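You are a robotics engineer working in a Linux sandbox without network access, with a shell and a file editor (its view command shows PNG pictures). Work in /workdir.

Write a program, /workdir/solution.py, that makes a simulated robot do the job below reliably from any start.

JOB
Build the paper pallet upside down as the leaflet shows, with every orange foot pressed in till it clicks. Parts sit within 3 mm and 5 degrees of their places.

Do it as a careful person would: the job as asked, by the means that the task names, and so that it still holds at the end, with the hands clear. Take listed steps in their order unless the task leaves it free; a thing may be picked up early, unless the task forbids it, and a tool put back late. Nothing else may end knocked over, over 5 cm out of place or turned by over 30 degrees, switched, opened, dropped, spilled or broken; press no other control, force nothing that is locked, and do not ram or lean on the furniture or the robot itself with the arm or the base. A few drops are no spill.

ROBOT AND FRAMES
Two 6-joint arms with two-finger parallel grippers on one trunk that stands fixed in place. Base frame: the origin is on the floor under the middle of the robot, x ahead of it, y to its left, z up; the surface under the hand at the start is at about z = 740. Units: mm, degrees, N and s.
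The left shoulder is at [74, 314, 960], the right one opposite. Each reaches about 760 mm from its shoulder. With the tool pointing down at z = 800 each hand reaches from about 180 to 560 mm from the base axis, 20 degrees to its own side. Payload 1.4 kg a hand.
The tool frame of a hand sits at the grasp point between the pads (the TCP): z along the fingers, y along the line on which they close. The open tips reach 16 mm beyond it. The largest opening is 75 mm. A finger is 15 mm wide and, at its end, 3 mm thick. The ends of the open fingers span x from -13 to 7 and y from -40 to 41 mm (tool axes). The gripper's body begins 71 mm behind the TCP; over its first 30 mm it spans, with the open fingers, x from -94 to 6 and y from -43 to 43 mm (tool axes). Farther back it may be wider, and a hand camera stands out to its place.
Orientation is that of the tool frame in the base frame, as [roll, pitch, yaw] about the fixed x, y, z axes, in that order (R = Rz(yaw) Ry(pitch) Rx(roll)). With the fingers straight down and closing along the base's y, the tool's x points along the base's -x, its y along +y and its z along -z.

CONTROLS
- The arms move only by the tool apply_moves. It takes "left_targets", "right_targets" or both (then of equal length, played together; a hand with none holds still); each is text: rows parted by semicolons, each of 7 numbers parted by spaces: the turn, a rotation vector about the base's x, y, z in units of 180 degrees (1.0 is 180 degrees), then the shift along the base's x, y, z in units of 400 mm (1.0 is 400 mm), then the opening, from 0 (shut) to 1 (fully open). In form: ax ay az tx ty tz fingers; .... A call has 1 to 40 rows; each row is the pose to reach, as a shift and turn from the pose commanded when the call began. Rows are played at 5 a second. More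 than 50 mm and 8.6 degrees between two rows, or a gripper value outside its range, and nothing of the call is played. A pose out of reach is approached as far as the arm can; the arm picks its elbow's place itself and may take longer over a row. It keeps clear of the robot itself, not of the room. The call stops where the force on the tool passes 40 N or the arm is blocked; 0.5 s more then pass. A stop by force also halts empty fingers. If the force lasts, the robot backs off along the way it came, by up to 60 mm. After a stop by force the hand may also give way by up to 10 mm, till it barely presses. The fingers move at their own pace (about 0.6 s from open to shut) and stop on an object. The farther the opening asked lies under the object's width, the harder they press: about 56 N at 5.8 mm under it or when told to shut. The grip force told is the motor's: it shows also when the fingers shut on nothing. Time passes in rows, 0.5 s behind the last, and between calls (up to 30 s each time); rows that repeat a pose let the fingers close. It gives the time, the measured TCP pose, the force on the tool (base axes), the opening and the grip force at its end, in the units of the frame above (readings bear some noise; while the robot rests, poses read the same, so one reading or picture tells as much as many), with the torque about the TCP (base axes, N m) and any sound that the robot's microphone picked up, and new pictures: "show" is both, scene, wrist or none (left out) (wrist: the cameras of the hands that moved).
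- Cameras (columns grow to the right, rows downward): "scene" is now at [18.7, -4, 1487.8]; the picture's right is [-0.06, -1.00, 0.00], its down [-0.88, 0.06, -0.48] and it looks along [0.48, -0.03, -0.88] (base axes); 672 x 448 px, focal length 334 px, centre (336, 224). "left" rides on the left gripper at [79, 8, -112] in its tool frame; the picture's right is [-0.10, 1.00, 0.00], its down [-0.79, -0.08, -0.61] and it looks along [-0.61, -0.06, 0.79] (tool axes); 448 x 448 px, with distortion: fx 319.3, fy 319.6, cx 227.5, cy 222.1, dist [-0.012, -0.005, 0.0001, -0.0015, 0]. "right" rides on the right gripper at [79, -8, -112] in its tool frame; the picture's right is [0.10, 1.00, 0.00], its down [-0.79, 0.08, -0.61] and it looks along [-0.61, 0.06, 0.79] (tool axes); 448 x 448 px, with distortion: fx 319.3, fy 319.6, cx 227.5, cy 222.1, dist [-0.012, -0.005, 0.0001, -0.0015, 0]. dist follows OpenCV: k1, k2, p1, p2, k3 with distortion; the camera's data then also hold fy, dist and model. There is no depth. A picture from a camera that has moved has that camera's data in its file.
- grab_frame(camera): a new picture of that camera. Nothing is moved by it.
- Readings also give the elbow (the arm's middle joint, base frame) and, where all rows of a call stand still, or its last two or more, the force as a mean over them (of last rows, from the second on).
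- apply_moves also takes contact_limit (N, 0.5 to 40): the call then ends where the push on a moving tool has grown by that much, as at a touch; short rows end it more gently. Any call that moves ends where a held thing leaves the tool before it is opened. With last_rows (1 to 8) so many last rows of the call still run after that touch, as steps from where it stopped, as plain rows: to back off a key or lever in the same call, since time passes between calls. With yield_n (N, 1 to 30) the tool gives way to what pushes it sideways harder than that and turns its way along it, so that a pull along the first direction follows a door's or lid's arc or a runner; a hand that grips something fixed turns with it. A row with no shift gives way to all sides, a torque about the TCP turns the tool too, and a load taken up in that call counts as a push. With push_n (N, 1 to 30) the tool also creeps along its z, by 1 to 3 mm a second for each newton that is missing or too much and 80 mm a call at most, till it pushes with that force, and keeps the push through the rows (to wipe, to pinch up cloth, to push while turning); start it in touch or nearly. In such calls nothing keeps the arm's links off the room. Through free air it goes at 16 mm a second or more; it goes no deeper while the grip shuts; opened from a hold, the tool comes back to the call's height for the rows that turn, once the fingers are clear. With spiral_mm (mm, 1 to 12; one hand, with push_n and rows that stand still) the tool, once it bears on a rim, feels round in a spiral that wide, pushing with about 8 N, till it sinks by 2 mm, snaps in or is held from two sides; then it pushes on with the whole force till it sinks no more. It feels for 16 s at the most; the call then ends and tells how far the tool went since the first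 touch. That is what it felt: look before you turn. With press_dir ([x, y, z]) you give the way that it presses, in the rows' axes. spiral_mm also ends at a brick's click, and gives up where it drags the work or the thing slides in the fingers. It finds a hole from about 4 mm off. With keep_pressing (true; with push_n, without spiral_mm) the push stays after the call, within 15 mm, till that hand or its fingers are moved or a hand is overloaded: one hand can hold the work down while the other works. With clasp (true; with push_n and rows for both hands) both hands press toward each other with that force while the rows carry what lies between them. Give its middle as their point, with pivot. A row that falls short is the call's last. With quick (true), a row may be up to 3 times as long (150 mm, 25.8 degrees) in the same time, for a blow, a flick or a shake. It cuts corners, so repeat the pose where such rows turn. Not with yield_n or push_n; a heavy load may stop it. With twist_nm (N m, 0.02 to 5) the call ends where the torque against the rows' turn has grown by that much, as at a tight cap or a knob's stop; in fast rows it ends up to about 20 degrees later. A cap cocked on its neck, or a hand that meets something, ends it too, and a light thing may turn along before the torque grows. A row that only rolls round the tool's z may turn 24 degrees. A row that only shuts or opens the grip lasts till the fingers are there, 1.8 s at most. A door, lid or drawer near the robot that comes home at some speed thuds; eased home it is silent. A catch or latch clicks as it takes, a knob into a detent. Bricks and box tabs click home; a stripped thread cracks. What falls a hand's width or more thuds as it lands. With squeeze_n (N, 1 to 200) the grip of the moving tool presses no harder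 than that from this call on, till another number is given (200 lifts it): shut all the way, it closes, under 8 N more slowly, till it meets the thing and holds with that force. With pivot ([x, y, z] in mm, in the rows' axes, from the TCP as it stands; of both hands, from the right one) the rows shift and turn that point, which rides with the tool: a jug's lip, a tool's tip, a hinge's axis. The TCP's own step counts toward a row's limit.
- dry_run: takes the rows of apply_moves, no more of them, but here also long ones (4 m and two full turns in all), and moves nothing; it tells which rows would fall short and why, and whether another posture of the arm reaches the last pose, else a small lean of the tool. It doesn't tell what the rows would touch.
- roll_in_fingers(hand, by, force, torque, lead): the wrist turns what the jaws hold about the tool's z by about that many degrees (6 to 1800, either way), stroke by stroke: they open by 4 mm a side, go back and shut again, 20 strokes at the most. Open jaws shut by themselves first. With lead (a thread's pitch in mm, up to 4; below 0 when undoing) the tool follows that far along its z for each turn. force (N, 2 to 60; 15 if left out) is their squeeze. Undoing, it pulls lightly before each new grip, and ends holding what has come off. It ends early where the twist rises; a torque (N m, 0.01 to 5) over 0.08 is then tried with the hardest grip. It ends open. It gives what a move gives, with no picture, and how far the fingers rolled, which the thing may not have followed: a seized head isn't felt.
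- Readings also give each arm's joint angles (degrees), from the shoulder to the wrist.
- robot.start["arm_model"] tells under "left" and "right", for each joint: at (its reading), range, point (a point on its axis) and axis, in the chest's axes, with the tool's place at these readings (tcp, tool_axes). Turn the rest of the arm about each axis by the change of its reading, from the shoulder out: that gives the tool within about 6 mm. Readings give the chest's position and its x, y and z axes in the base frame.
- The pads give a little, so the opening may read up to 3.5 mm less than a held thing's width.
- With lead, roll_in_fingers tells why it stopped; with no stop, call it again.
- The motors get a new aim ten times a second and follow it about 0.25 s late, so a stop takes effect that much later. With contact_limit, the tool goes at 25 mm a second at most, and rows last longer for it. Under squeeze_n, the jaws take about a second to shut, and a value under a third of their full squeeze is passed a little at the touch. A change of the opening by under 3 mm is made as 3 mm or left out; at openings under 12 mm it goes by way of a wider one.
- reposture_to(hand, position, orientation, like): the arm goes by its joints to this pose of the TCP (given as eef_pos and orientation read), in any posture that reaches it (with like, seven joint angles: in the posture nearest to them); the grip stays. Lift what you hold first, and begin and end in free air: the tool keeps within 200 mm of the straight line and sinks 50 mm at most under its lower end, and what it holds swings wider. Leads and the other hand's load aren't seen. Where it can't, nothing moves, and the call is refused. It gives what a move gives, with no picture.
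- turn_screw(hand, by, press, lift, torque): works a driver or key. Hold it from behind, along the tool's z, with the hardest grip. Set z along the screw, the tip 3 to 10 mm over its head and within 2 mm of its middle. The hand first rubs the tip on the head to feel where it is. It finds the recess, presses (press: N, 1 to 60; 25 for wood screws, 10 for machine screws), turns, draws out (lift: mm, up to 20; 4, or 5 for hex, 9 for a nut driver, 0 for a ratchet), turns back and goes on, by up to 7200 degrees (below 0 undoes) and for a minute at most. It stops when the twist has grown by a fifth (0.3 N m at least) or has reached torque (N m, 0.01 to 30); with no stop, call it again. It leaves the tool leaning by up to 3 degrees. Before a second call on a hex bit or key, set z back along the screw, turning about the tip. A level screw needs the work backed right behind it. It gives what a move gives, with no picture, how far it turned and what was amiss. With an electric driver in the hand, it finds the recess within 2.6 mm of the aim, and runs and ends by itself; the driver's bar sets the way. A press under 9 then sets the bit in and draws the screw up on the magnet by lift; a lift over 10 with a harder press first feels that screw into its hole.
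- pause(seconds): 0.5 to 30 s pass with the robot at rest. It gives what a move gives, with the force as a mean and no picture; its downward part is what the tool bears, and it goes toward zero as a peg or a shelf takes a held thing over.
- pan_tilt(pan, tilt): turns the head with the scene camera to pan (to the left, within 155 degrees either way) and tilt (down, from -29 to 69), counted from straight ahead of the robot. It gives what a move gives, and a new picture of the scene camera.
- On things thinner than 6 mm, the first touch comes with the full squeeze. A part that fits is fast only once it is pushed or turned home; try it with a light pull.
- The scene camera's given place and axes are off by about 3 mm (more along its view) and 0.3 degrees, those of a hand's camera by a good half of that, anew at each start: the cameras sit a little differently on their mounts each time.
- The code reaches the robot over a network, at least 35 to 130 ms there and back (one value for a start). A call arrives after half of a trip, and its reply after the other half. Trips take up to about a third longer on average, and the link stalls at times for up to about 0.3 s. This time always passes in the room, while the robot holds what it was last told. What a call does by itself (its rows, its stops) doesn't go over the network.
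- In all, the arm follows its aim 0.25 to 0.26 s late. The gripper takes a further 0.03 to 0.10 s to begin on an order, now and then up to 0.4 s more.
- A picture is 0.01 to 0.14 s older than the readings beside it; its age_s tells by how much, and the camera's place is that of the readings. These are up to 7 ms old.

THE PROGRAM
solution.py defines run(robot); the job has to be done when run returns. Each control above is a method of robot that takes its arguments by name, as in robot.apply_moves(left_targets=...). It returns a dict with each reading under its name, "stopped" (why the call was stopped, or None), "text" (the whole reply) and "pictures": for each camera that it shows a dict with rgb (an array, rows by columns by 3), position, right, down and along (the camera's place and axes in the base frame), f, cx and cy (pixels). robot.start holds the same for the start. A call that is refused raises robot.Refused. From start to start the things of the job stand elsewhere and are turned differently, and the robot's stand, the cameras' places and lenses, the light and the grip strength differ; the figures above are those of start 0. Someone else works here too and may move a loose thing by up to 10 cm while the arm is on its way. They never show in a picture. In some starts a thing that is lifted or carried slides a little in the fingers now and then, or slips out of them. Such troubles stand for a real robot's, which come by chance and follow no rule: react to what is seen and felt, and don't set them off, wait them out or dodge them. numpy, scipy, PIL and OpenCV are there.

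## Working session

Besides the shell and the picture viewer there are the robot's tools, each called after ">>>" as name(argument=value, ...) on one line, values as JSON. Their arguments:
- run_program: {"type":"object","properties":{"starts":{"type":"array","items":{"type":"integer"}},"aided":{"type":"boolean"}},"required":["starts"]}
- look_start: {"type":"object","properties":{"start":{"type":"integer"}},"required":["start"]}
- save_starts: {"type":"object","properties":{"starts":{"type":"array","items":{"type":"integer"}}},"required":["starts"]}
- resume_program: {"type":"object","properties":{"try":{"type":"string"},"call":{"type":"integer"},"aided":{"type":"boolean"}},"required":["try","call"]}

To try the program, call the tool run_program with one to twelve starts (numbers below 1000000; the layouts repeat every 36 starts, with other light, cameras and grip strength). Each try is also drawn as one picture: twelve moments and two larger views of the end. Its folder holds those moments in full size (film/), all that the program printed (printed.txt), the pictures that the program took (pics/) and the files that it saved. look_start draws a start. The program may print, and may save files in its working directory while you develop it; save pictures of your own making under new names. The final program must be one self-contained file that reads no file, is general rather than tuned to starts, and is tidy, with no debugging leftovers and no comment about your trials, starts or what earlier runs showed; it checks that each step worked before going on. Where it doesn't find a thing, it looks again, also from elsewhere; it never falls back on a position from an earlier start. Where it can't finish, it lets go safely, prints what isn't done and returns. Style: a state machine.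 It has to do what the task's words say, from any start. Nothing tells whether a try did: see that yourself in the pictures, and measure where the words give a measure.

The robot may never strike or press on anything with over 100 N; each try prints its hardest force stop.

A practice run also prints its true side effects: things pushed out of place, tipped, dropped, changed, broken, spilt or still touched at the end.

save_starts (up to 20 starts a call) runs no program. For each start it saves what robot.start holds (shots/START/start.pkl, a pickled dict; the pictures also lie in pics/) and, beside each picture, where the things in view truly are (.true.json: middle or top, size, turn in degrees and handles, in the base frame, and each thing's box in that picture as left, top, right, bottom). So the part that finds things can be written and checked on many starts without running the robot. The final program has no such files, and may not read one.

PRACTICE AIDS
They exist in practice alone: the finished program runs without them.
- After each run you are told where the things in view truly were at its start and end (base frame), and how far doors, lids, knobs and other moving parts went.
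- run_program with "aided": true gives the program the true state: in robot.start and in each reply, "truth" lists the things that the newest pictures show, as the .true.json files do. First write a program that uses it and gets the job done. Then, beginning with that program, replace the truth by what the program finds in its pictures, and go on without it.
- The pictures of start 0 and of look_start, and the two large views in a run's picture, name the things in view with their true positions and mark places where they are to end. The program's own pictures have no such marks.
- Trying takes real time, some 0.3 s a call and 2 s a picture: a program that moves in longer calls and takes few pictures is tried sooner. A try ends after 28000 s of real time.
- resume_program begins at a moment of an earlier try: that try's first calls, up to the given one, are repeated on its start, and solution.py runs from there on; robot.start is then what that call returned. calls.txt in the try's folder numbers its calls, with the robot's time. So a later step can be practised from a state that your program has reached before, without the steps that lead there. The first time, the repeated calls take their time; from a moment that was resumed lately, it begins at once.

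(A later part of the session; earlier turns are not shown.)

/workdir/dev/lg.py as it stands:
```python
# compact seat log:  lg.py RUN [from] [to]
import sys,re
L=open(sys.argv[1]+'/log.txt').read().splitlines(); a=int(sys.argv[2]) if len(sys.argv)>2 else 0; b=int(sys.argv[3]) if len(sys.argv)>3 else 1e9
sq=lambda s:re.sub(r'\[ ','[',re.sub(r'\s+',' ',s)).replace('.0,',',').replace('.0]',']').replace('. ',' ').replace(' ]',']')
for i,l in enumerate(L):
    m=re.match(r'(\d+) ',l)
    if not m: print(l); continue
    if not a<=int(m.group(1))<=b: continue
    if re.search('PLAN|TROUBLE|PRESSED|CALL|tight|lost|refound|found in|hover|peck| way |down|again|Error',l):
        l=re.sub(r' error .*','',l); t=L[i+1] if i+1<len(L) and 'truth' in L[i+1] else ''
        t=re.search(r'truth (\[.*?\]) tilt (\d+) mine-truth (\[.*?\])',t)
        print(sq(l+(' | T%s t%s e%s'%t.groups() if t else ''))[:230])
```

>>> run_program(starts=[116,200,201,202,203,204,205,206,207,208,209,210], aided=true)

```text
start 116: the program ran to its end; ended at 814 s after 411 calls; force stops 0; side effects: none; picture: runs/042_start116/film.png
truly, at the start (base frame, mm): pallet deck middle [525.0, -30.0, 750.0], turned -90.0 degrees; pallet core middle [336.0, 51.0, 770.0], turned -86.0 degrees; pallet core middle [375.0, 307.0, 770.0], turned 69.0 degrees; pallet core middle [420.0, 474.0, 770.0], turned 155.0 degrees; pallet core middle [704.0, 220.0, 770.0], turned -68.0 degrees; pallet core middle [352.0, 464.0, 770.0], turned -177.0 degrees; pallet core middle [486.0, 234.0, 770.0], turned -28.0 degrees; pallet runner middle [485.0, -293.0, 748.0], turned -93.0 degrees; pallet runner middle [535.0, -388.0, 748.0], turned -85.0 degrees; pallet foot middle [463.0, 391.0,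 761.0], turned 101.0 degrees; pallet foot middle [569.0, 370.0, 761.0], turned 26.0 degrees; pallet foot middle [572.0, 238.0, 761.0], turned 136.0 degrees; pallet foot middle [731.0, 102.0, 761.0], turned 179.0 degrees; pallet foot middle [707.0, 313.0, 761.0], turned -20.0 degrees; pallet foot middle [721.0, 434.0, 761.0], turned 65.0 degrees
truly, at the end (base frame, mm): pallet deck middle [492.0, -34.0, 750.0], turned -90.0 degrees; pallet core middle [382.0, -194.0, 780.0], turned -109.0 degrees; pallet core middle [603.0, -193.0, 780.0], turned -3.0 degrees; pallet core middle [602.0, -33.0, 780.0], turned -123.0 degrees; pallet core middle [383.0, -34.0, 780.0], turned 125.0 degrees; pallet core middle [602.0, 127.0, 780.0], turned -3.0 degrees; pallet runner middle [493.0, -34.0, 812.0], turned -90.0 degrees; pallet runner middle [492.0, 127.0, 812.0], turned -90.0 degrees; pallet runner middle [493.0, -193.0, 812.0], turned 90.0 degrees; pallet foot middle [463.0, 391.0, 761.0], turned 101.0 degrees; pallet foot middle [382.0, -193.0, 791.0], turned 28.0 degrees; pallet foot middle [572.0, 238.0, 761.0], turned 136.0 degrees; pallet foot middle [713.0, 222.0, 760.0], turned -70.0 degrees; pallet foot middle [707.0, 313.0, 761.0], turned -20.0 degrees; pallet foot middle [381.0, 126.0, 791.0], turned 159.0 degrees
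Trouble: a foot is not where it was let go
Not done: 5 of the foot parts not in place, 5 feet not clicked in
calls 411 robot s 813.8 real s 621 cpu 76

start 200: the program ran to its end; ended at 1213 s after 538 calls; force stops 0; side effects: pp foot0 is still touched; picture: runs/042_start200/film.png
truly, at the start (base frame, mm): pallet deck middle [333.0, -87.0, 750.0], turned -88.0 degrees; pallet core middle [210.0, 242.0, 770.0], turned 25.0 degrees; pallet core middle [224.0, 317.0, 770.0], turned -86.0 degrees; pallet core middle [547.0, 329.0, 770.0], turned -131.0 degrees; pallet core middle [370.0, 466.0, 770.0], turned -48.0 degrees; pallet core middle [298.0, 299.0, 770.0], turned 28.0 degrees; pallet core middle [278.0, 472.0, 770.0], turned -110.0 degrees; pallet runner middle [348.0, -345.0, 748.0], turned -92.0 degrees; pallet runner middle [358.0, -433.0, 748.0], turned -94.0 degrees; pallet foot middle [295.0, 221.0, 761.0], turned 150.0 degrees; pallet foot middle [424.0, 299.0, 761.0], turned -6.0 degrees; pallet foot middle [443.0, 394.0, 761.0], turned 118.0 degrees; pallet foot middle [494.0, 228.0, 761.0], turned -103.0 degrees; pallet foot middle [567.0, 133.0, 761.0], turned 88.0 degrees; pallet foot middle [666.0, 378.0, 761.0], turned 1.0 degrees
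truly, at the end (base frame, mm): pallet deck middle [333.0, -87.0, 750.0], turned -88.0 degrees; pallet core middle [229.0, -251.0, 780.0], turned 4.0 degrees; pallet core middle [449.0, -244.0, 780.0], turned -139.0 degrees; pallet core middle [454.0, 52.0, 781.0], turned -142.0 degrees; pallet core middle [223.0, -92.0, 780.0], turned 105.0 degrees; pallet core middle [222.0, 75.0, 785.0], turned 160.0 degrees; pallet runner middle [333.0, -88.0, 812.0], turned -88.0 degrees; pallet runner middle [330.0, 114.0, 789.0], turned -70.0 degrees; pallet runner middle [340.0, -248.0, 812.0], turned -88.0 degrees; pallet foot middle [154.0, -217.0, 757.0], turned 68.0 degrees; pallet foot middle [377.0, -6.0, 781.0], turned -101.0 degrees; pallet foot middle [443.0, -83.0, 791.0], turned 35.0 degrees; pallet foot middle [536.0, 29.0, 761.0], turned -81.0 degrees; pallet foot middle [243.0, -165.0, 781.0], turned -176.0 degrees; pallet foot middle [225.0, 78.0, 795.0], turned -176.0 degrees
Trouble: a foot lies awkwardly in the fingers
Trouble: a foot lies otherwise than planned
Trouble: a foot lies otherwise than planned
Trouble: a foot is not where it was
Trouble: a foot lies otherwise than planned
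Trouble: a foot lies otherwise than planned
Trouble: a foot lies otherwise than planned
Trouble: a foot lies otherwise than planned
Trouble: a foot is not where it was
Trouble: a foot is not where it was let go
Trouble: a core lies otherwise than planned
Trouble: the deck is not where it was
Not done: 2 of the core parts not in place, 1 of the runner parts not in place, 5 of the foot parts not in place, 5 feet not clicked in
calls 538 robot s 1212.5 real s 1511 cpu 176

start 201: the program ran to its end; ended at 867 s after 473 calls; force stops 0; side effects: none; picture: runs/042_start201/film.png
truly, at the start (base frame, mm): pallet deck middle [366.0, -92.0, 750.0], turned -88.0 degrees; pallet core middle [212.0, 180.0, 770.0], turned 68.0 degrees; pallet core middle [371.0, 273.0, 770.0], turned 60.0 degrees; pallet core middle [460.0, 230.0, 770.0], turned -14.0 degrees; pallet core middle [326.0, 197.0, 770.0], turned -34.0 degrees; pallet core middle [555.0, 445.0, 770.0], turned -101.0 degrees; pallet core middle [632.0, 370.0, 770.0], turned 31.0 degrees; pallet runner middle [376.0, -352.0, 748.0], turned -90.0 degrees; pallet runner middle [375.0, -431.0, 748.0], turned -90.0 degrees; pallet foot middle [364.0, 438.0, 761.0], turned -129.0 degrees; pallet foot middle [595.0, 276.0, 761.0], turned 71.0 degrees; pallet foot middle [595.0, 174.0, 761.0], turned 30.0 degrees; pallet foot middle [593.0, 85.0, 761.0], turned 25.0 degrees; pallet foot middle [474.0, 341.0, 761.0], turned 100.0 degrees; pallet foot middle [226.0, 483.0, 761.0], turned 101.0 degrees
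truly, at the end (base frame, mm): pallet deck middle [367.0, -92.0, 750.0], turned -88.0 degrees; pallet core middle [261.0, -254.0, 780.0], turned 58.0 degrees; pallet core middle [257.0, -95.0, 780.0], turned -40.0 degrees; pallet core middle [473.0, 71.0, 780.0], turned -20.0 degrees; pallet core middle [253.0, 66.0, 780.0], turned -25.0 degrees; pallet core middle [477.0, -89.0, 780.0], turned -159.0 degrees; pallet runner middle [367.0, -92.0, 812.0], turned -88.0 degrees; pallet runner middle [371.0, -251.0, 812.0], turned -89.0 degrees; pallet runner middle [363.0, 69.0, 812.0], turned 92.0 degrees; pallet foot middle [476.0, -89.0, 791.0], turned 172.0 degrees; pallet foot middle [257.0, -95.0, 791.0], turned 34.0 degrees; pallet foot middle [252.0, 65.0, 791.0], turned 88.0 degrees; pallet foot middle [481.0, -249.0, 791.0], turned 156.0 degrees; pallet foot middle [472.0, 71.0, 791.0], turned 141.0 degrees; pallet foot middle [261.0, -255.0, 791.0], turned 32.0 degrees
Trouble: a core is gone from before the fingers
The pallet is built, and all six feet clicked.
calls 473 robot s 866.7 real s 640 cpu 40

start 202: the program ran to its end; ended at 1015 s after 537 calls; force stops 0; side effects: none; picture: runs/042_start202/film.png
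truly, at the start (base frame, mm): pallet deck middle [390.0, -22.0, 750.0], turned -91.0 degrees; pallet core middle [333.0, 395.0, 770.0], turned -74.0 degrees; pallet core middle [379.0, 233.0, 770.0], turned -82.0 degrees; pallet core middle [292.0, 322.0, 770.0], turned 179.0 degrees; pallet core middle [413.0, 504.0, 770.0], turned -103.0 degrees; pallet core middle [358.0, 303.0, 770.0], turned 2.0 degrees; pallet core middle [579.0, 474.0, 770.0], turned 115.0 degrees; pallet runner middle [392.0, -295.0, 748.0], turned -89.0 degrees; pallet runner middle [425.0, -381.0, 748.0], turned -90.0 degrees; pallet runner middle [395.0, -547.0, 748.0], turned 52.0 degrees; pallet foot middle [627.0, 237.0, 761.0], turned -1.0 degrees; pallet foot middle [581.0, 333.0, 761.0], turned 29.0 degrees; pallet foot middle [526.0, 252.0, 761.0], turned 104.0 degrees; pallet foot middle [458.0, 267.0, 761.0], turned 97.0 degrees; pallet foot middle [431.0, 441.0, 761.0], turned 98.0 degrees; pallet foot middle [290.0, 517.0, 761.0], turned 125.0 degrees
truly, at the end (base frame, mm): pallet deck middle [391.0, -22.0, 750.0], turned -91.0 degrees; pallet core middle [501.0, -23.0, 780.0], turned 61.0 degrees; pallet runner middle [388.0, -183.0, 812.0], turned -91.0 degrees; pallet runner middle [391.0, -22.0, 812.0], turned -91.0 degrees; pallet runner middle [393.0, 138.0, 812.0], turned 89.0 degrees; pallet foot middle [503.0, 136.0, 791.0], turned -158.0 degrees; pallet foot middle [283.0, 139.0, 791.0], turned 99.0 degrees; pallet foot middle [501.0, -24.0, 791.0], turned 136.0 degrees; pallet foot middle [278.0, -181.0, 791.0], turned 64.0 degrees; pallet foot middle [281.0, -21.0, 791.0], turned 140.0 degrees; pallet foot middle [498.0, -184.0, 791.0], turned 106.0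 degrees
Trouble: the left arm stopped: stopped in row 29 (left hand): the held thing left the tool; the commanded pose is now the measured one
The pallet is built, and all six feet clicked.
calls 537 robot s 1015.0 real s 736 cpu 52

start 203: the program ran to its end; ended at 948 s after 512 calls; force stops 0; side effects: none; picture: runs/042_start203/film.png
truly, at the start (base frame, mm): pallet deck middle [453.0, 0.0, 750.0], turned 177.0 degrees; pallet core middle [275.0, 249.0, 770.0], turned 121.0 degrees; pallet core middle [286.0, 342.0, 770.0], turned -9.0 degrees; pallet core middle [398.0, 503.0, 770.0], turned 5.0 degrees; pallet core middle [421.0, 375.0, 770.0], turned 174.0 degrees; pallet core middle [368.0, 306.0, 770.0], turned -89.0 degrees; pallet core middle [624.0, 208.0, 770.0], turned 74.0 degrees; pallet runner middle [548.0, -305.0, 748.0], turned -90.0 degrees; pallet runner middle [424.0, -388.0, 748.0], turned -89.0 degrees; pallet runner middle [410.0, -504.0, 748.0], turned -101.0 degrees; pallet foot middle [277.0, 470.0, 761.0], turned -148.0 degrees; pallet foot middle [467.0, 246.0, 761.0], turned 113.0 degrees; pallet foot middle [672.0, 425.0, 761.0], turned 112.0 degrees; pallet foot middle [548.0, 464.0, 761.0], turned -37.0 degrees; pallet foot middle [523.0, 351.0, 761.0], turned 82.0 degrees; pallet foot middle [636.0, 314.0, 761.0], turned -53.0 degrees
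truly, at the end (base frame, mm): pallet deck middle [422.0, -11.0, 750.0], turned 175.0 degrees; pallet core middle [572.0, -134.0, 780.0], turned -37.0 degrees; pallet core middle [412.0, -121.0, 780.0], turned -64.0 degrees; pallet core middle [431.0, 99.0, 780.0], turned -154.0 degrees; pallet core middle [591.0, 85.0, 780.0], turned 61.0 degrees; pallet runner middle [582.0, -24.0, 812.0], turned -5.0 degrees; pallet runner middle [262.0, 2.0, 812.0], turned -5.0 degrees; pallet runner middle [421.0, -11.0, 812.0], turned -5.0 degrees; pallet foot middle [253.0, -107.0, 791.0], turned 36.0 degrees; pallet foot middle [431.0, 98.0, 791.0], turned 61.0 degrees; pallet foot middle [572.0, -134.0, 791.0], turned 141.0 degrees; pallet foot middle [271.0, 112.0, 791.0], turned 48.0 degrees; pallet foot middle [412.0, -121.0, 791.0], turned 75.0 degrees; pallet foot middle [590.0, 85.0, 791.0], turned -172.0 degrees
Trouble: the left arm stopped: stopped in row 6 (left hand): the held thing left the tool; the commanded pose is now the measured one
The pallet is built, and all six feet clicked.
calls 512 robot s 947.5 real s 671 cpu 54

start 204: the program ran to its end; ended at 448 s after 219 calls; force stops 0; side effects: none; picture: runs/042_start204/film.png
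truly, at the start (base frame, mm): pallet deck middle [442.0, -54.0, 750.0], turned -177.0 degrees; pallet core middle [416.0, 270.0, 770.0], turned -127.0 degrees; pallet core middle [290.0, 366.0, 770.0], turned 45.0 degrees; pallet core middle [348.0, 450.0, 770.0], turned -66.0 degrees; pallet core middle [326.0, 255.0, 770.0], turned -17.0 degrees; pallet core middle [483.0, 179.0, 770.0], turned -23.0 degrees; pallet core middle [321.0, 155.0, 770.0], turned -166.0 degrees; pallet runner middle [461.0, -294.0, 748.0], turned 87.0 degrees; pallet runner middle [395.0, -384.0, 748.0], turned -90.0 degrees; pallet foot middle [277.0, 255.0, 761.0], turned 18.0 degrees; pallet foot middle [533.0, 345.0, 761.0], turned -81.0 degrees; pallet foot middle [546.0, 499.0, 761.0], turned 141.0 degrees; pallet foot middle [572.0, 243.0, 761.0], turned 146.0 degrees; pallet foot middle [684.0, 361.0, 761.0], turned -13.0 degrees; pallet foot middle [436.0, 506.0, 761.0], turned 174.0 degrees
truly, at the end (base frame, mm): pallet deck middle [442.0, -54.0, 750.0], turned -177.0 degrees; pallet core middle [289.0, -173.0, 780.0], turned 126.0 degrees; pallet core middle [276.0, 45.0, 780.0], turned 20.0 degrees; pallet core middle [436.0, 55.0, 780.0], turned 151.0 degrees; pallet core middle [383.0, -463.0, 770.0], turned -49.0 degrees; pallet core middle [448.0, -164.0, 780.0], turned 1.0 degrees; pallet core middle [608.0, -154.0, 780.0], turned 125.0 degrees; pallet runner middle [461.0, -294.0, 748.0], turned 87.0 degrees; pallet runner middle [395.0, -384.0, 748.0], turned -90.0 degrees; pallet runner middle [446.0, -557.0, 748.0], turned -91.0 degrees; pallet foot middle [277.0, 255.0, 761.0], turned 18.0 degrees; pallet foot middle [533.0, 345.0, 761.0], turned -81.0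 degrees; pallet foot middle [546.0, 499.0, 761.0], turned 141.0 degrees; pallet foot middle [572.0, 243.0, 761.0], turned 146.0 degrees; pallet foot middle [684.0, 361.0, 761.0], turned -13.0 degrees; pallet foot middle [436.0, 506.0, 761.0], turned 174.0 degrees
Trouble: the deck is not to be seen
Trouble: the right arm finds no clear way
Trouble: the right arm finds no clear way
Trouble: the right arm finds no clear way
Trouble: the right arm finds no clear way
Not done: 1 of the core parts not in place, 3 of the runner parts not in place, 6 of the foot parts not in place, 6 feet not clicked in
calls 219 robot s 447.4 real s 338 cpu 35

start 205: the program ran to its end; ended at 1041 s after 553 calls; force stops 0; side effects: none; picture: runs/042_start205/film.png
truly, at the start (base frame, mm): pallet deck middle [375.0, 20.0, 750.0], turned -90.0 degrees; pallet core middle [220.0, 494.0, 770.0], turned -67.0 degrees; pallet core middle [219.0, 360.0, 770.0], turned 176.0 degrees; pallet core middle [300.0, 562.0, 770.0], turned -89.0 degrees; pallet core middle [348.0, 281.0, 770.0], turned 29.0 degrees; pallet core middle [452.0, 296.0, 770.0], turned -8.0 degrees; pallet core middle [246.0, 277.0, 770.0], turned -85.0 degrees; pallet runner middle [354.0, -230.0, 748.0], turned -88.0 degrees; pallet runner middle [428.0, -317.0, 748.0], turned -87.0 degrees; pallet foot middle [426.0, 579.0, 761.0], turned -173.0 degrees; pallet foot middle [329.0, 384.0, 761.0], turned 161.0 degrees; pallet foot middle [340.0, 455.0, 761.0], turned -55.0 degrees; pallet foot middle [606.0, 386.0, 761.0], turned 92.0 degrees; pallet foot middle [480.0, 382.0, 761.0], turned -108.0 degrees; pallet foot middle [539.0, 275.0, 761.0], turned 177.0 degrees
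truly, at the end (base frame, mm): pallet deck middle [375.0, 20.0, 750.0], turned -90.0 degrees; pallet core middle [485.0, -139.0, 780.0], turned -10.0 degrees; pallet core middle [486.0, 20.0, 780.0], turned 165.0 degrees; pallet runner middle [375.0, -140.0, 812.0], turned -90.0 degrees; pallet runner middle [375.0, 20.0, 812.0], turned -90.0 degrees; pallet runner middle [377.0, 181.0, 812.0], turned -90.0 degrees; pallet foot middle [265.0, -140.0, 791.0], turned 59.0 degrees; pallet foot middle [485.0, 20.0, 791.0], turned 170.0 degrees; pallet foot middle [265.0, 20.0, 791.0], turned 80.0 degrees; pallet foot middle [265.0, 180.0, 791.0], turned 125.0 degrees; pallet foot middle [485.0, -140.0, 791.0], turned 6.0 degrees; pallet foot middle [485.0, 180.0, 791.0], turned -171.0 degrees
The pallet is built, and all six feet clicked.
calls 553 robot s 1040.7 real s 733 cpu 59

start 206: the program ran to its end; ended at 1062 s after 559 calls; force stops 0; side effects: none; picture: runs/042_start206/film.png
truly, at the start (base frame, mm): pallet deck middle [435.0, -126.0, 750.0], turned -90.0 degrees; pallet core middle [240.0, 251.0, 770.0], turned 170.0 degrees; pallet core middle [353.0, 235.0, 770.0], turned -66.0 degrees; pallet core middle [604.0, 287.0, 770.0], turned 160.0 degrees; pallet core middle [236.0, 8.0, 770.0], turned 49.0 degrees; pallet core middle [449.0, 422.0, 770.0], turned 7.0 degrees; pallet core middle [555.0, 121.0, 770.0], turned -156.0 degrees; pallet runner middle [396.0, -387.0, 748.0], turned -89.0 degrees; pallet runner middle [477.0, -515.0, 748.0], turned -108.0 degrees; pallet foot middle [413.0, 136.0, 761.0], turned 82.0 degrees; pallet foot middle [314.0, 125.0, 761.0], turned -172.0 degrees; pallet foot middle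 [440.0, 269.0, 761.0], turned -136.0 degrees; pallet foot middle [342.0, 349.0, 761.0], turned 14.0 degrees; pallet foot middle [629.0, 195.0, 761.0], turned -142.0 degrees; pallet foot middle [682.0, 395.0, 761.0], turned 68.0 degrees
truly, at the end (base frame, mm): pallet deck middle [435.0, -126.0, 750.0], turned -90.0 degrees; pallet core middle [545.0, -286.0, 780.0], turned 86.0 degrees; pallet core middle [545.0, -126.0, 780.0], turned 122.0 degrees; pallet core middle [325.0, -285.0, 780.0], turned -104.0 degrees; pallet runner middle [435.0, -126.0, 812.0], turned -90.0 degrees; pallet runner middle [435.0, -286.0, 812.0], turned -90.0 degrees; pallet runner middle [436.0, 34.0, 812.0], turned -90.0 degrees; pallet foot middle [545.0, -126.0, 791.0], turned 112.0 degrees; pallet foot middle [314.0, 125.0, 761.0], turned -172.0 degrees; pallet foot middle [326.0, 34.0, 791.0], turned -160.0 degrees; pallet foot middle [325.0, -126.0, 791.0], turned 169.0 degrees; pallet foot middle [546.0, 34.0, 791.0], turned 172.0 degrees; pallet foot middle [325.0, -286.0, 791.0], turned 36.0 degrees
Trouble: a foot lies otherwise than planned
Trouble: a foot is gone from before the fingers
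Not done: 1 of the foot parts not in place, 1 feet not clicked in
calls 559 robot s 1061.8 real s 749 cpu 60

start 207: the program ran to its end; ended at 1187 s after 601 calls; force stops 0; side effects: none; picture: runs/042_start207/film.png
truly, at the start (base frame, mm): pallet deck middle [375.0, -87.0, 750.0], turned 176.0 degrees; pallet core middle [224.0, 390.0, 770.0], turned 15.0 degrees; pallet core middle [348.0, 200.0, 770.0], turned -179.0 degrees; pallet core middle [259.0, 167.0, 770.0], turned -16.0 degrees; pallet core middle [309.0, 457.0, 770.0], turned -76.0 degrees; pallet core middle [237.0, 315.0, 770.0], turned -150.0 degrees; pallet core middle [401.0, 127.0, 770.0], turned 35.0 degrees; pallet runner middle [523.0, -309.0, 748.0], turned -96.0 degrees; pallet runner middle [349.0, -413.0, 748.0], turned 86.0 degrees; pallet runner middle [366.0, -553.0, 748.0], turned -73.0 degrees; pallet foot middle [577.0, 315.0, 761.0], turned -144.0 degrees; pallet foot middle [421.0, 369.0, 761.0], turned 158.0 degrees; pallet foot middle [541.0, 457.0, 761.0], turned -10.0 degrees; pallet foot middle [365.0, 513.0, 761.0], turned 172.0 degrees; pallet foot middle [570.0, 139.0, 761.0], turned -10.0 degrees; pallet foot middle [336.0, 306.0, 761.0], turned 55.0 degrees
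truly, at the end (base frame, mm): pallet deck middle [399.0, -96.0, 750.0], turned 175.0 degrees; pallet core middle [570.0, -2.0, 780.0], turned 64.0 degrees; pallet core middle [410.0, 14.0, 780.0], turned 173.0 degrees; pallet core middle [547.0, -220.0, 780.0], turned 144.0 degrees; pallet core middle [389.0, -205.0, 780.0], turned 46.0 degrees; pallet runner middle [240.0, -81.0, 812.0], turned -5.0 degrees; pallet runner middle [399.0, -96.0, 812.0], turned 174.0 degrees; pallet runner middle [558.0, -111.0, 812.0], turned -6.0 degrees; pallet foot middle [229.0, -190.0, 791.0], turned 88.0 degrees; pallet foot middle [410.0, 14.0, 791.0], turned -171.0 degrees; pallet foot middle [250.0, 29.0, 791.0], turned -175.0 degrees; pallet foot middle [389.0, -205.0, 791.0], turned 15.0 degrees; pallet foot middle [569.0, -2.0, 791.0], turned -180.0 degrees; pallet foot middle [548.0, -221.0, 791.0], turned 67.0 degrees
Trouble: the left arm stopped: out of reach
Trouble: a core lies awkwardly in the fingers
Trouble: the left arm stopped: stopped in row 40 (left hand): the held thing left the tool; the commanded pose is now the measured one
Trouble: the left arm stopped: stopped in row 8 (left hand): the held thing left the tool; the commanded pose is now the measured one
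The pallet is built, and all six feet clicked.
calls 601 robot s 1186.8 real s 905 cpu 101

start 208: the program ran to its end; ended at 1229 s after 654 calls; force stops 0; side effects: none; picture: runs/042_start208/film.png
truly, at the start (base frame, mm): pallet deck middle [475.0, 20.0, 750.0], turned -90.0 degrees; pallet core middle [317.0, 267.0, 770.0], turned -82.0 degrees; pallet core middle [660.0, 369.0, 770.0], turned 130.0 degrees; pallet core middle [433.0, 530.0, 770.0], turned 72.0 degrees; pallet core middle [463.0, 273.0, 770.0], turned -49.0 degrees; pallet core middle [513.0, 563.0, 770.0], turned -66.0 degrees; pallet core middle [388.0, 316.0, 770.0], turned 106.0 degrees; pallet runner middle [459.0, -248.0, 748.0], turned -90.0 degrees; pallet runner middle [569.0, -342.0, 748.0], turned -84.0 degrees; pallet foot middle [684.0, 204.0, 761.0], turned -105.0 degrees; pallet foot middle [454.0, 420.0, 761.0], turned 100.0 degrees; pallet foot middle [311.0, 456.0, 761.0], turned -146.0 degrees; pallet foot middle [555.0, 291.0, 761.0], turned 92.0 degrees; pallet foot middle [604.0, 572.0, 761.0], turned 160.0 degrees; pallet foot middle [568.0, 422.0, 761.0], turned -27.0 degrees
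truly, at the end (base frame, mm): pallet deck middle [477.0, 20.0, 750.0], turned -90.0 degrees; pallet core middle [587.0, -140.0, 780.0], turned 83.0 degrees; pallet core middle [587.0, 19.0, 780.0], turned -125.0 degrees; pallet runner middle [477.0, 179.0, 812.0], turned -90.0 degrees; pallet runner middle [477.0, 19.0, 812.0], turned -90.0 degrees; pallet runner middle [476.0, -140.0, 812.0], turned -90.0 degrees; pallet foot middle [366.0, -140.0, 791.0], turned 148.0 degrees; pallet foot middle [587.0, 19.0, 791.0], turned 105.0 degrees; pallet foot middle [587.0, 179.0, 791.0], turned 143.0 degrees; pallet foot middle [586.0, -141.0, 791.0], turned 29.0 degrees; pallet foot middle [367.0, 20.0, 791.0], turned 174.0 degrees; pallet foot middle [367.0, 180.0, 791.0], turned 115.0 degrees
Trouble: the left arm stopped: stopped in row 7 (left hand): the held thing left the tool; the commanded pose is now the measured one
Trouble: a runner does not go in
Trouble: a runner does not go in
Trouble: the left arm stopped: stopped in row 5 (left hand): the held thing left the tool; the commanded pose is now the measured one
The pallet is built, and all six feet clicked.
calls 654 robot s 1229.1 real s 924 cpu 66

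start 209: the program ran to its end; ended at 971 s after 509 calls; force stops 0; side effects: none; picture: runs/042_start209/film.png
truly, at the start (base frame, mm): pallet deck middle [411.0, -79.0, 750.0], turned -95.0 degrees; pallet core middle [419.0, 336.0, 770.0], turned 81.0 degrees; pallet core middle [340.0, 367.0, 770.0], turned 91.0 degrees; pallet core middle [304.0, 471.0, 770.0], turned -168.0 degrees; pallet core middle [275.0, 205.0, 770.0], turned -33.0 degrees; pallet core middle [270.0, 312.0, 770.0], turned -4.0 degrees; pallet core middle [337.0, 298.0, 770.0], turned -161.0 degrees; pallet runner middle [498.0, -356.0, 748.0], turned -90.0 degrees; pallet runner middle [425.0, -431.0, 748.0], turned -90.0 degrees; pallet foot middle [601.0, 220.0, 761.0], turned 89.0 degrees; pallet foot middle [420.0, 466.0, 761.0], turned 124.0 degrees; pallet foot middle [363.0, 204.0, 761.0], turned -107.0 degrees; pallet foot middle [735.0, 272.0, 761.0], turned -1.0 degrees; pallet foot middle [473.0, 258.0, 761.0], turned -168.0 degrees; pallet foot middle [509.0, 379.0, 761.0], turned 167.0 degrees
truly, at the end (base frame, mm): pallet deck middle [411.0, -79.0, 750.0], turned -95.0 degrees; pallet core middle [521.0, -87.0, 780.0], turned 24.0 degrees; pallet runner middle [412.0, -78.0, 812.0], turned -94.0 degrees; pallet runner middle [425.0, 81.0, 812.0], turned -95.0 degrees; pallet runner middle [399.0, -239.0, 812.0], turned -94.0 degrees; pallet foot middle [521.0, -88.0, 791.0], turned -20.0 degrees; pallet foot middle [508.0, -247.0, 791.0], turned -5.0 degrees; pallet foot middle [302.0, -70.0, 791.0], turned -141.0 degrees; pallet foot middle [315.0, 90.0, 791.0], turned -130.0 degrees; pallet foot middle [534.0, 71.0, 791.0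], turned 87.0 degrees; pallet foot middle [288.0, -229.0, 791.0], turned -18.0 degrees
The pallet is built, and all six feet clicked.
calls 509 robot s 970.8 real s 702 cpu 44

start 210: the program ran to its end; ended at 1000 s after 522 calls; force stops 0; side effects: none; picture: runs/042_start210/film.png
truly, at the start (base frame, mm): pallet deck middle [425.0, -30.0, 750.0], turned -90.0 degrees; pallet core middle [393.0, 247.0, 770.0], turned 124.0 degrees; pallet core middle [307.0, 283.0, 770.0], turned -163.0 degrees; pallet core middle [282.0, 215.0, 770.0], turned 170.0 degrees; pallet core middle [463.0, 482.0, 770.0], turned 56.0 degrees; pallet core middle [355.0, 467.0, 770.0], turned 54.0 degrees; pallet core middle [754.0, 343.0, 770.0], turned -9.0 degrees; pallet runner middle [547.0, -287.0, 748.0], turned 87.0 degrees; pallet runner middle [441.0, -399.0, 748.0], turned -84.0 degrees; pallet runner middle [539.0, -536.0, 748.0], turned -91.0 degrees; pallet foot middle [496.0, 223.0, 761.0], turned -79.0 degrees; pallet foot middle [622.0, 302.0, 761.0], turned 139.0 degrees; pallet foot middle [464.0, 380.0, 761.0], turned -83.0 degrees; pallet foot middle [625.0, 149.0, 761.0], turned -160.0 degrees; pallet foot middle [461.0, 321.0, 761.0], turned -3.0 degrees; pallet foot middle [554.0, 423.0, 761.0], turned -73.0 degrees
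truly, at the end (base frame, mm): pallet deck middle [425.0, -30.0, 750.0], turned -90.0 degrees; pallet core middle [315.0, -29.0, 780.0], turned -76.0 degrees; pallet core middle [314.0, -190.0, 780.0], turned -31.0 degrees; pallet runner middle [424.0, 131.0, 812.0], turned 90.0 degrees; pallet runner middle [425.0, -29.0, 812.0], turned -90.0 degrees; pallet runner middle [424.0, -190.0, 812.0], turned -90.0 degrees; pallet foot middle [315.0, 130.0, 791.0], turned 161.0 degrees; pallet foot middle [535.0, -29.0, 791.0], turned 134.0 degrees; pallet foot middle [535.0, -189.0, 791.0], turned -3.0 degrees; pallet foot middle [315.0, -30.0, 791.0], turned 36.0 degrees; pallet foot middle [535.0, 131.0, 791.0], turned 135.0 degrees; pallet foot middle [315.0, -190.0, 791.0], turned 140.0 degrees
The pallet is built, and all six feet clicked.
calls 522 robot s 999.9 real s 733 cpu 48
```

```bash
cd /workdir && python dev/lg.py runs/042_start116 330 420 | grep -v "hover\| way" | cut -c1-200; echo; tail -n 22 runs/042_start116/log.txt | cut -c1-200; echo ======204; awk '$1>=186' runs/042_start204/log.txt | grep -v "fit \|truth\|hover\|room" | cut -c1-200 | head -50
```

```text
330 peck 1 [1.1 -1.6 21.5 -0 -0.1 0] [21.5] [1.3 0.1 2.1] | T[383, 128, 850] t1 e[0.6 -1.6 0.5]
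336 PLAN foot left [572.2 374.7 761] -> [401.8 -111.8 801] a35 l-72 s0 k0 4.9
344 == set_down
350 down [-1 3.3 1.4 3.1 1.4 0.2] 0.5
354 PLAN foot right [404.3 -106.4 801] -> [382 -191.9 829] slot a35 l-12 s0 k0 0.3
370 peck 1 [1 1.7 21.7 0.2 -0.3 0] [21.7] [0.9 -0.7 1.7] | T[383, -193, 851] t1 e[1.5 0.7 -0.3]
374 TROUBLE a foot is not where it was let go
376 found in slot foot [382.9 -192.3 791] [52.1 5.4]
378 found in slot foot [382 -192.9 791] [62.2 5.3]
380 lost foot [380.8 -193.6 791] [36.] [14.]
380 found in slot foot [383.5 -192.3 791] [56.7 13.9]
382 lost foot [382.7 -191.9 791] [35.] [15.]
382 found in slot foot [383.5 -192.3 791] [60.7 5.4]
384 found in slot foot [382 -192.8 791] [67.8 5.3]
386 lost foot [380.6 -193.5 791] [36.] [13.]
386 found in slot foot [383.5 -192.2 791] [53.9 11.1]
388 lost foot [383.2 -192.2 791] [35.] [11.]
388 found in slot foot [383.5 -192.2 791] [52.1 8.1]
390 found in slot foot [381.7 -193.1 791] [56.7 5.3]
392 lost foot [381.2 -193.2 791] [36.] [15.]
392 found in slot foot [383.5 -192.1 791] [56.7 8.3]
394 lost foot [383.1 -192.3 791] [35.] [16.]
394 found in slot foot [383.5 -192.1 791] [57.9 5.4]
396 found in slot foot [381.7 -192.9 791] [67.8 5.3]
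398 lost foot [380.1 -193.1 791] [36.] [14.]
398 found in slot foot [383.5 -192.2 791] [53.9 8.3]
400 lost foot [382.7 -192.1 791] [35.] [15.]
400 found in slot foot [383.5 -192.2 791] [60.7 8.1]
407 CALL apply_moves {} {'heard': 'snap'}
409 PRESSED [382.2 127.8 791] True ['snap']

396 found foot [572.2 239.9 761. ] [-0.4 -0.9  0.1] 0.96
396 found foot [716.  224.6 761. ] [1.  0.3 0.1] 0.9
396 found foot [463.7 393.3 761. ] [ 1.  -0.2  0.1] 0.92
396 found foot [708.5 317.9 761. ] [-0.   1.   0.1] 0.92
398 deck 1.7945651947234182 1.0
398 lost foot [ 380.1 -193.1  791. ] [36.] [14.]
398 found in slot foot [ 383.5 -192.2  791. ] [53.9  8.3]
400 deck 1.0170574503013654 1.0
400 lost foot [ 382.7 -192.1  791. ] [35.] [15.]
400 found in slot foot [ 383.5 -192.2  791. ] [60.7  8.1]
400 == plan
400 == press
402    look d73/73 f36/37 r76/78 r100/121 c2/2 f51/52 [ 0.8 -0.4 -1.1 -0.1 -0.  -0. ]
404    approach [ 0.1 -0.4 -1.9]
406    force 12 [-1.7  0.2 15.6] [-7.3  5.  -0.8]
407    CALL apply_moves {} {'heard': 'snap'}
407    force 16 [-1.9  0.3 20.5] [-7.2  5.  -1.1]
409 PRESSED [382.2 127.8 791. ] True ['snap']
409 == press
409 == finish
411    world [492.0, -34.0, 750.0] -90.0 [0.8 2.3] missing [0, 0, 0] bad [('core', [383.0, 128.0, 780.0], ([383.0, -34.0, 780.0], 0))]
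411 == report
======204
187    look d20/20 [-0.1  0.2 -0.1 -0.   0.1  0. ]
189    look d9/11 [ 0.4  0.2  0.4 -0.   0.1  0.1]
189    peck 1 [ 2.2 -1.4  1.4  0.1  0.1  0. ] [1.4 1.4] [-5.9  1.   4.2]
191 == check
192    look d1/1 c26/27 [ 0.2  0.1 -0.7  0.   0.1  0. ]
192 == survey
194 deck 1.4242648340969026 1.0
194    world [442.0, -54.0, 750.0] -177.0 [ 1.4 -1.1] missing [0, 0, 0] bad []
194 == plan
194 == search
196 deck 1.019743573887581 1.0
196 found foot [279.4 255.7 761. ] [ 0.3 -1.   0.1] 0.97
196 found foot [536.1 345.7 761. ] [-1.   0.3  0.1] 0.95
196 found foot [549.8 498.8 761. ] [0.8 0.6 0.1] 0.92
196 found foot [576.6 243.5 761. ] [0.9 0.3 0.1] 0.93
196 found foot [687.7 360.4 761. ] [-0.5 -0.8  0.1] 0.95
196 found foot [440.7 506.2 761. ] [ 1.  -0.2  0.1] 0.95
196 found runner [ 448.7 -561.1  748. ] [0. 0. 1.] 0.81
196 found runner [ 463.3 -295.8  748. ] [0. 0. 1.] 0.96
196 found runner [ 396.3 -386.6  748. ] [0. 0. 1.] 0.95
196 found core [ 384.9 -466.   770. ] [0. 0. 1.] 0.84
198 deck 1.3759900208989393 1.0
200 deck 1.3585203945460762 1.0
200 == plan
200 == search
202 deck 1.055081776132397 1.0
202 found foot [279.6 255.5 761. ] [ 0.3 -1.   0.1] 0.97
202 found foot [536.4 345.6 761. ] [-1.   0.3  0.1] 0.95
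202 found foot [576.6 243.4 761. ] [0.9 0.3 0.1] 0.93
202 found foot [687.8 360.4 761. ] [-0.5 -0.8  0.1] 0.95
202 found foot [550.1 499.1 761. ] [0.8 0.6 0.1] 0.93
202 found foot [440.4 506.2 761. ] [ 1.  -0.2  0.1] 0.95
202 found runner [ 448.8 -561.1  748. ] [0. 0. 1.] 0.81
202 found runner [ 463.4 -295.9  748. ] [0. 0. 1.] 0.96
202 found runner [ 396.3 -386.6  748. ] [0. 0. 1.] 0.95
202 found core [ 384.9 -466.1  770. ] [0. 0. 1.] 0.85
204 deck 1.3820743422980968 1.0
206 deck 1.5522071433654219 1.0
206 == plan
206 == search
208 deck 0.49370247080332774 1.0
208 found foot [279.4 255.8 761. ] [ 0.3 -1.   0.1] 0.96
208 found foot [536.3 345.7 761. ] [-1.   0.3  0.1] 0.95
208 found foot [550.1 499.2 761. ] [0.8 0.6 0.1] 0.93
208 found foot [576.6 243.5 761. ] [0.9 0.3 0.1] 0.93
208 found foot [687.7 360.6 761. ] [-0.5 -0.8  0.1] 0.96
208 found foot [440.6 506.4 761. ] [ 1.  -0.2  0.1] 0.95
208 found runner [ 448.7 -561.1  748. ] [0. 0. 1.] 0.81
208 found runner [ 463.4 -295.8  748. ] [0. 0. 1.] 0.96
208 found runner [ 396.4 -386.6  748. ] [0. 0. 1.] 0.95
```

```bash
cd /workdir && python dev/lg.py runs/042_start204 0 194 | grep "PLAN\|TROUBLE\|PULL\|tight" | cut -c1-200; awk '$1<=30' runs/042_start204/log.txt | grep -v "fit \|truth\|hover\|room\|found foot" | cut -c1-200 | head -40; python dev/ov.py runs/042_start204 4,6,194 1.2; cp dev/a.png dev/b.png; python dev/ov.py runs/042_start116 370,374,376 1.2; python -c "
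import cv2,numpy as np
a,b=cv2.imread('dev/b.png'),cv2.imread('dev/a.png'); w=max(a.shape[1],b.shape[1]); cv2.imwrite('dev/a.png',np.vstack([np.pad(x,((0,0),(0,w-x.shape[1]),(0,0))) for x in (a,b)]))"
```

```text
5 TROUBLE the deck is not to be seen
6 tight way -5.2
10 tight way -3.5
18 tight way -6.2
21 PLAN core left [294.1 366.9 770] -> [278.5 45.7 780] slot a16 l0 s0 k0 0.1
42 PLAN core right [324.5 155.7 770] -> [610.2 -155.7 780] slot a16 l-24 s0 k0 0.5
51 tight way -27.5
51 TROUBLE the right arm finds no clear way
52 tight way -7.1
61 PLAN core right [328.4 256.5 770] -> [450.5 -164.7 780] slot a16 l-40 s0 k0 0.9
70 tight way -27.4
70 TROUBLE the right arm finds no clear way
71 tight way -3.9
80 PLAN core right [485.6 177.8 770] -> [610.2 -155.7 780] slot a16 l-40 s0 k0 1.0
89 tight way -25.6
89 TROUBLE the right arm finds no clear way
90 tight way -21.1
90 TROUBLE the right arm finds no clear way
102 PLAN core left [417.5 270.2 770] -> [290.7 -173.7 780] slot a16 l-32 s0 k0 1.0
110 tight way -6.0
122 tight way -7.5
125 PLAN core right [300 -463.4 770] -> [450 -164.8 780] slot a16 l32 s0 k0 1.6
146 PLAN core right [455.5 -478.4 770] -> [610.6 -156.4 780] slot a16 l-24 s0 k0 1.7
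173 PLAN core left [351.7 451.5 770] -> [438.2 55 780] slot a21 l-56 s19 k0 5.3
0 == prepare
3 == survey
5 TROUBLE the deck is not to be seen
5 == recover
5 == survey
6 deck 0.011868024269460875 0.916030534351145
6 found runner [ 396.3 -385.2  748. ] [0. 0. 1.] 0.98
6 found runner [ 463.4 -294.8  748. ] [0. 0. 1.] 0.97
6 found runner [ 447.8 -558.8  748. ] [0. 0. 1.] 0.97
6 found core [294.1 366.9 770. ] [0. 0. 1.] 0.95
6 found core [351.9 450.2 770. ] [0. 0. 1.] 0.95
6 found core [329.3 255.2 770. ] [0. 0. 1.] 0.85
6 found core [324.4 155.5 770. ] [0. 0. 1.] 0.88
6 found core [420.2 270.1 770. ] [0. 0. 1.] 0.87
6 found core [486.7 178.5 770. ] [0. 0. 1.] 0.84
6    world [442.0, -54.0, 750.0] -177.0 [ 2.6 -0.9] missing [0, 0, 0] bad []
6 == calibrate
6    tight way -5.2
8    look d94/95 r104/105 [ 3.7  2.6 -3.2 -0.8 -0.3  0.1]
10    look d120/120 r89/89 [ 0.2  0.1  0.5  0.1 -0.1 -0.4]
10    tight way -3.5
13    look d5/5 r18/18 [ 0.9 -1.3  0.4 -0.1 -0.1 -0. ]
16    look d65/65 c38/38 c80/82 [ 1.3  2.4  1.4  2.2 -0.8  1.4]
18    look d72/72 f3/4 c46/46 c70/73 [ 4.6  2.2  0.4 -0.1 -0.2  0.3]
18    tight way -6.2
20    look d12/12 c14/15 c70/73 [-0.7  0.4 -0.   0.2  0.1  0. ]
21 == plan
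21 PLAN core left [294.1 366.9 770. ] -> [278.5  45.7 780. ] slot a16 l0 s0 k0 0.1
21 == sight
23    look f8/10 f31/32 f40/40 c95/98 c93/93 c42/44 c44/44 [ 3.9 -1.8  0.3 -0.9 -0.2 -0. ]
23 == take
23    found [-0.4  0.3  0.   0.   0.   0. ] gap 8.1
25    look f13/16 f13/13 c93/96 c65/65 c32/33 c6/6 [-0.5 -1.2  0.6 -0.2 -0.1 -0.1]
26    approach [ 0.4 -0.3 -0.4]
27    gripped 41.6
29    look f12/12 f11/11 f23/23 c30/32 c37/39 c19/19 [ 1.2  0.4  0.9  0.1 -0.3 -0. ]
29 == seat
```

View /workdir/dev/a.png

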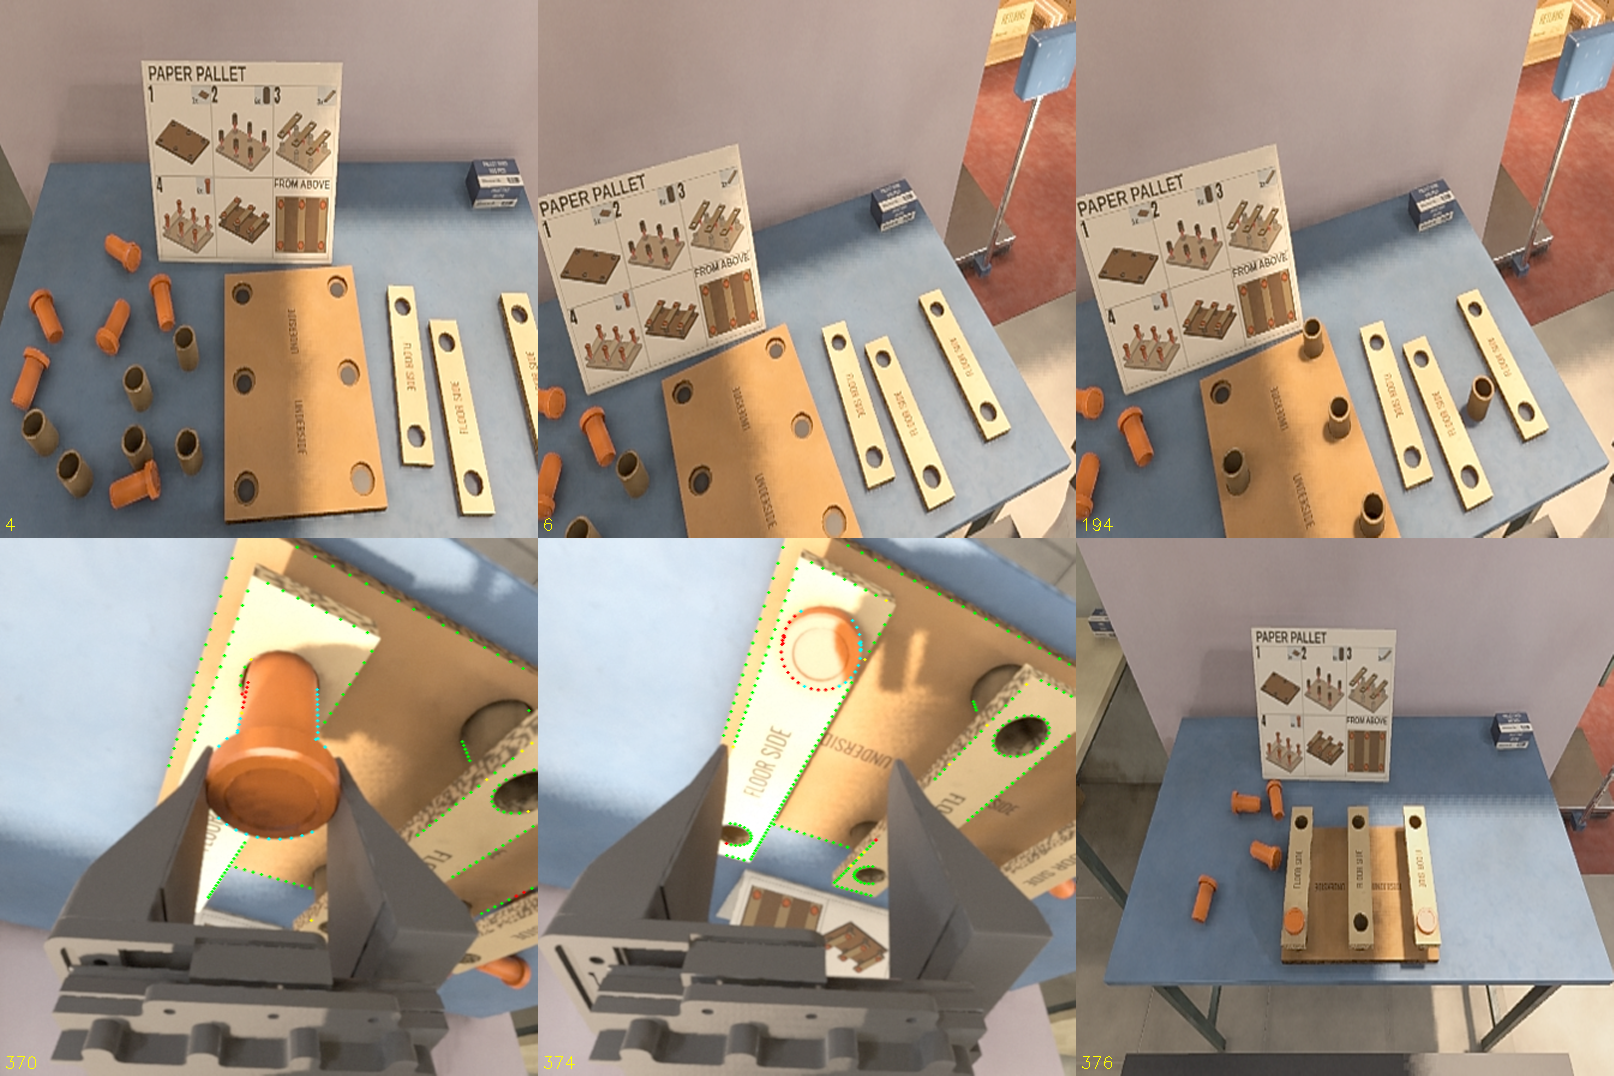

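```bash
cd /workdir && python dev/lg.py runs/042_start206 440 600 | grep "PLAN\|TROUBLE\|PULL\|tight\|lost\|found" | cut -c1-160 | head -20; python dev/lg.py runs/042_start206 0 440 | grep "TROUBLE\|PULL\|tight\|lost\|found" | cut -c1-160;  echo; python dev/lg.py runs/042_start200 0 600 | grep "PLAN\|TROUBLE\|PULL\|tight\|lost\|found\|CALL" | cut -c1-150 | tail -n +10
```

```text
271 lost foot [456.6 301.2 761.4] [76.] [9.]
287 refound 0.7910842849658086 (array([439.6, 265.8, 761]), array([-0.5, 0.9, 0.1]))
287 TROUBLE a foot lies otherwise than planned
292 refound 0.7640315835292523 (array([441.3, 265.8, 761]), array([-0.5, 0.9, 0.1]))
296 TROUBLE a foot is gone from before the fingers
299 lost foot [441.3 265.8 761] [80.] [27.]

171 tight way -2.7
184 PLAN runner right [359.8 -568.5 748] -> [340.7 -244.7 812] slot a-60 l0 s0 k0 1.8
205 PLAN foot left [298.4 223.5 761] -> [248.5 -168.4 801] a35 l-66 s0 k0 3.0
223 lost foot [251 -166.9 801] [51.] [30.]
223 PLAN foot left [426.5 299.9 761] -> [334 -5.9 801] a35 l30 s0 k0 3.6
239 lost foot [335.1 -6 801] [52.] [31.]
239 PLAN foot right [571.9 133.5 761] -> [248.8 -169.2 801] a35 l30 s0 k0 4.1
257 lost foot [245.3 -171.6 801] [48.] [14.]
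257 PLAN foot left [445.9 396.4 761] -> [333.4 -8.7 801] a35 l-72 s0 k0 4.5
267 TROUBLE a foot lies awkwardly in the fingers
275 lost foot [436.4 451.1 761.4] [77.] [11.]
275 lost foot [234.8 -167.4 781] [59.] [35.]
275 PLAN foot left [464.5 460.7 761] -> [445.9 -85.1 829] slot a35 l-48 s0 k0 1.5
299 PLAN foot left [498 229.2 761] -> [333.8 -9.1 801] a35 l30 s0 k0 3.3
317 lost foot [397.5 -9.8 801] [60.] [23.]
317 PLAN foot left [516.5 38.5 761] -> [440 300 761.] a35 l-108 s6 k18 1.4
319 refound 0.5867675341525167 (array([513.1, 30.1, 761]), array([0.9, -0.4, 0.1]))
319 TROUBLE a foot lies otherwise than planned
328 lost foot [236.5 -168.1 781] [61.] [27.]
346 PLAN foot right [517 30.6 761] -> [440 -450 761.] a35 l-108 s6 k-18 1.8
350 refound 0.6853333320882585 (array([517.1, 37.4, 761]), array([0.8, -0.6, 0.1]))
350 TROUBLE a foot lies otherwise than planned
353 PLAN foot left [671 380.8 761] -> [440 300 761.] a8 l84 s11 k0 1.9
369 PLAN foot left [442.3 294.2 761.3] -> [242.9 -11.5 801] a35 l30 s0 k0 4.1
389 lost foot [234 -167.7 781] [58.] [34.]
389 PLAN foot left [241.7 -35.9 801] -> [222.9 68.1 829] slot a35 l-6 s0 k0 0.3
391 refound 0.0 None
391 TROUBLE a foot is not where it was
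393 lost foot [233.6 -167.4 781] [59.] [34.]
393 PLAN foot left [233.9 -167.5 781] -> [440 300 761.] a8 l72 s6 k0 0.8
395 refound 0.0 None
395 TROUBLE a foot lies otherwise than planned
398 lost foot [246 -159.7 780.3] [37.] [18.]
398 lost foot [225 -213.9 781] [57.] [33.]
398 PLAN foot right [233.6 -167.4 781] -> [440 -450 761.] a-14 l-96 s6 k18 1.5
400 refound 0.6872887689549968 (array([245.3, -164.2, 781]), array([0.1, 1 , 0.1]))
400 TROUBLE a foot lies otherwise than planned
403 lost foot [245.9 -168.3 784.7] [41.] [18.]
403 lost foot [225 -213.9 781] [56.] [32.]
403 PLAN foot left [234 -167.7 781] -> [440 300 761.] a8 l72 s6 k0 1.8
405 refound 0.0 None
405 TROUBLE a foot lies otherwise than planned
408 lost foot [220.3 -154.3 823.5] [40.] [15.]
408 lost foot [224.9 -213.4 781] [56.] [30.]
408 PLAN foot left [245.8 -11.3 801] -> [223.2 68 829] slot a35 l-6 s0 k0 0.2
430 PLAN foot left [234 -167.4 781] -> [440 300 761.] a-14 l48 s6 k0 1.7
432 refound 0.45612463695662364 (array([206.4, -219.1, 781]), array([-0.8, 0.6, 0.1]))
432 TROUBLE a foot lies otherwise than planned
435 lost foot [219.4 -160.8 800.6] [59.] [22.]
435 PLAN foot left [234.2 -168.7 781] -> [440 300 761.] a-14 l60 s6 k-18 1.9
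437 refound 0.4966386395692825 (array([204.4, -217 , 781]), array([0.9, -0.5, 0.1]))
437 TROUBLE a foot is not where it was
464 PLAN foot left [517.8 30.1 761] -> [440 300 761.] a35 l-108 s6 k-18 2.1
466 refound 0.6158610970344183 (array([518.1, 30.6, 761]), array([0.9, -0.5, 0.1]))
486 PLAN foot left [440.8 283.6 761.1] -> [445.3 62.6 829] slot a35 l-54 s0 k0 1.3
512 TROUBLE a foot is not where it was let go
514 lost core [445.1 61.6 780] seated 0.660117878192534
514 lost runner [333.6 62 812] [129.] [17.]
514 lost foot [223.7 60.3 791] [18.] [0.]
514 lost foot [225.2 -214.6 781] [79.] [43.]
514 PLAN core left [441.1 89.7 782] -> [445.1 62.5 780] slot a16 l32 s0 k0 1.5
518 TROUBLE a core lies otherwise than planned
521 lost core [224.3 59 780] seated 0.8468899521531098
521 lost foot [226 -214.3 781] [79.] [44.]
521 PLAN foot left [229.2 87.6 801] -> [440 300 761.] a35 l36 s0 k0 1.1
527 TROUBLE the deck is not where it was
534 CALL apply_moves {} {'heard': 'snap'}
```

```bash
cd /workdir && python dev/ov.py runs/042_start200 219,221,223,237,239,257,317,319,514 1.0
```

```text
(no output)
```

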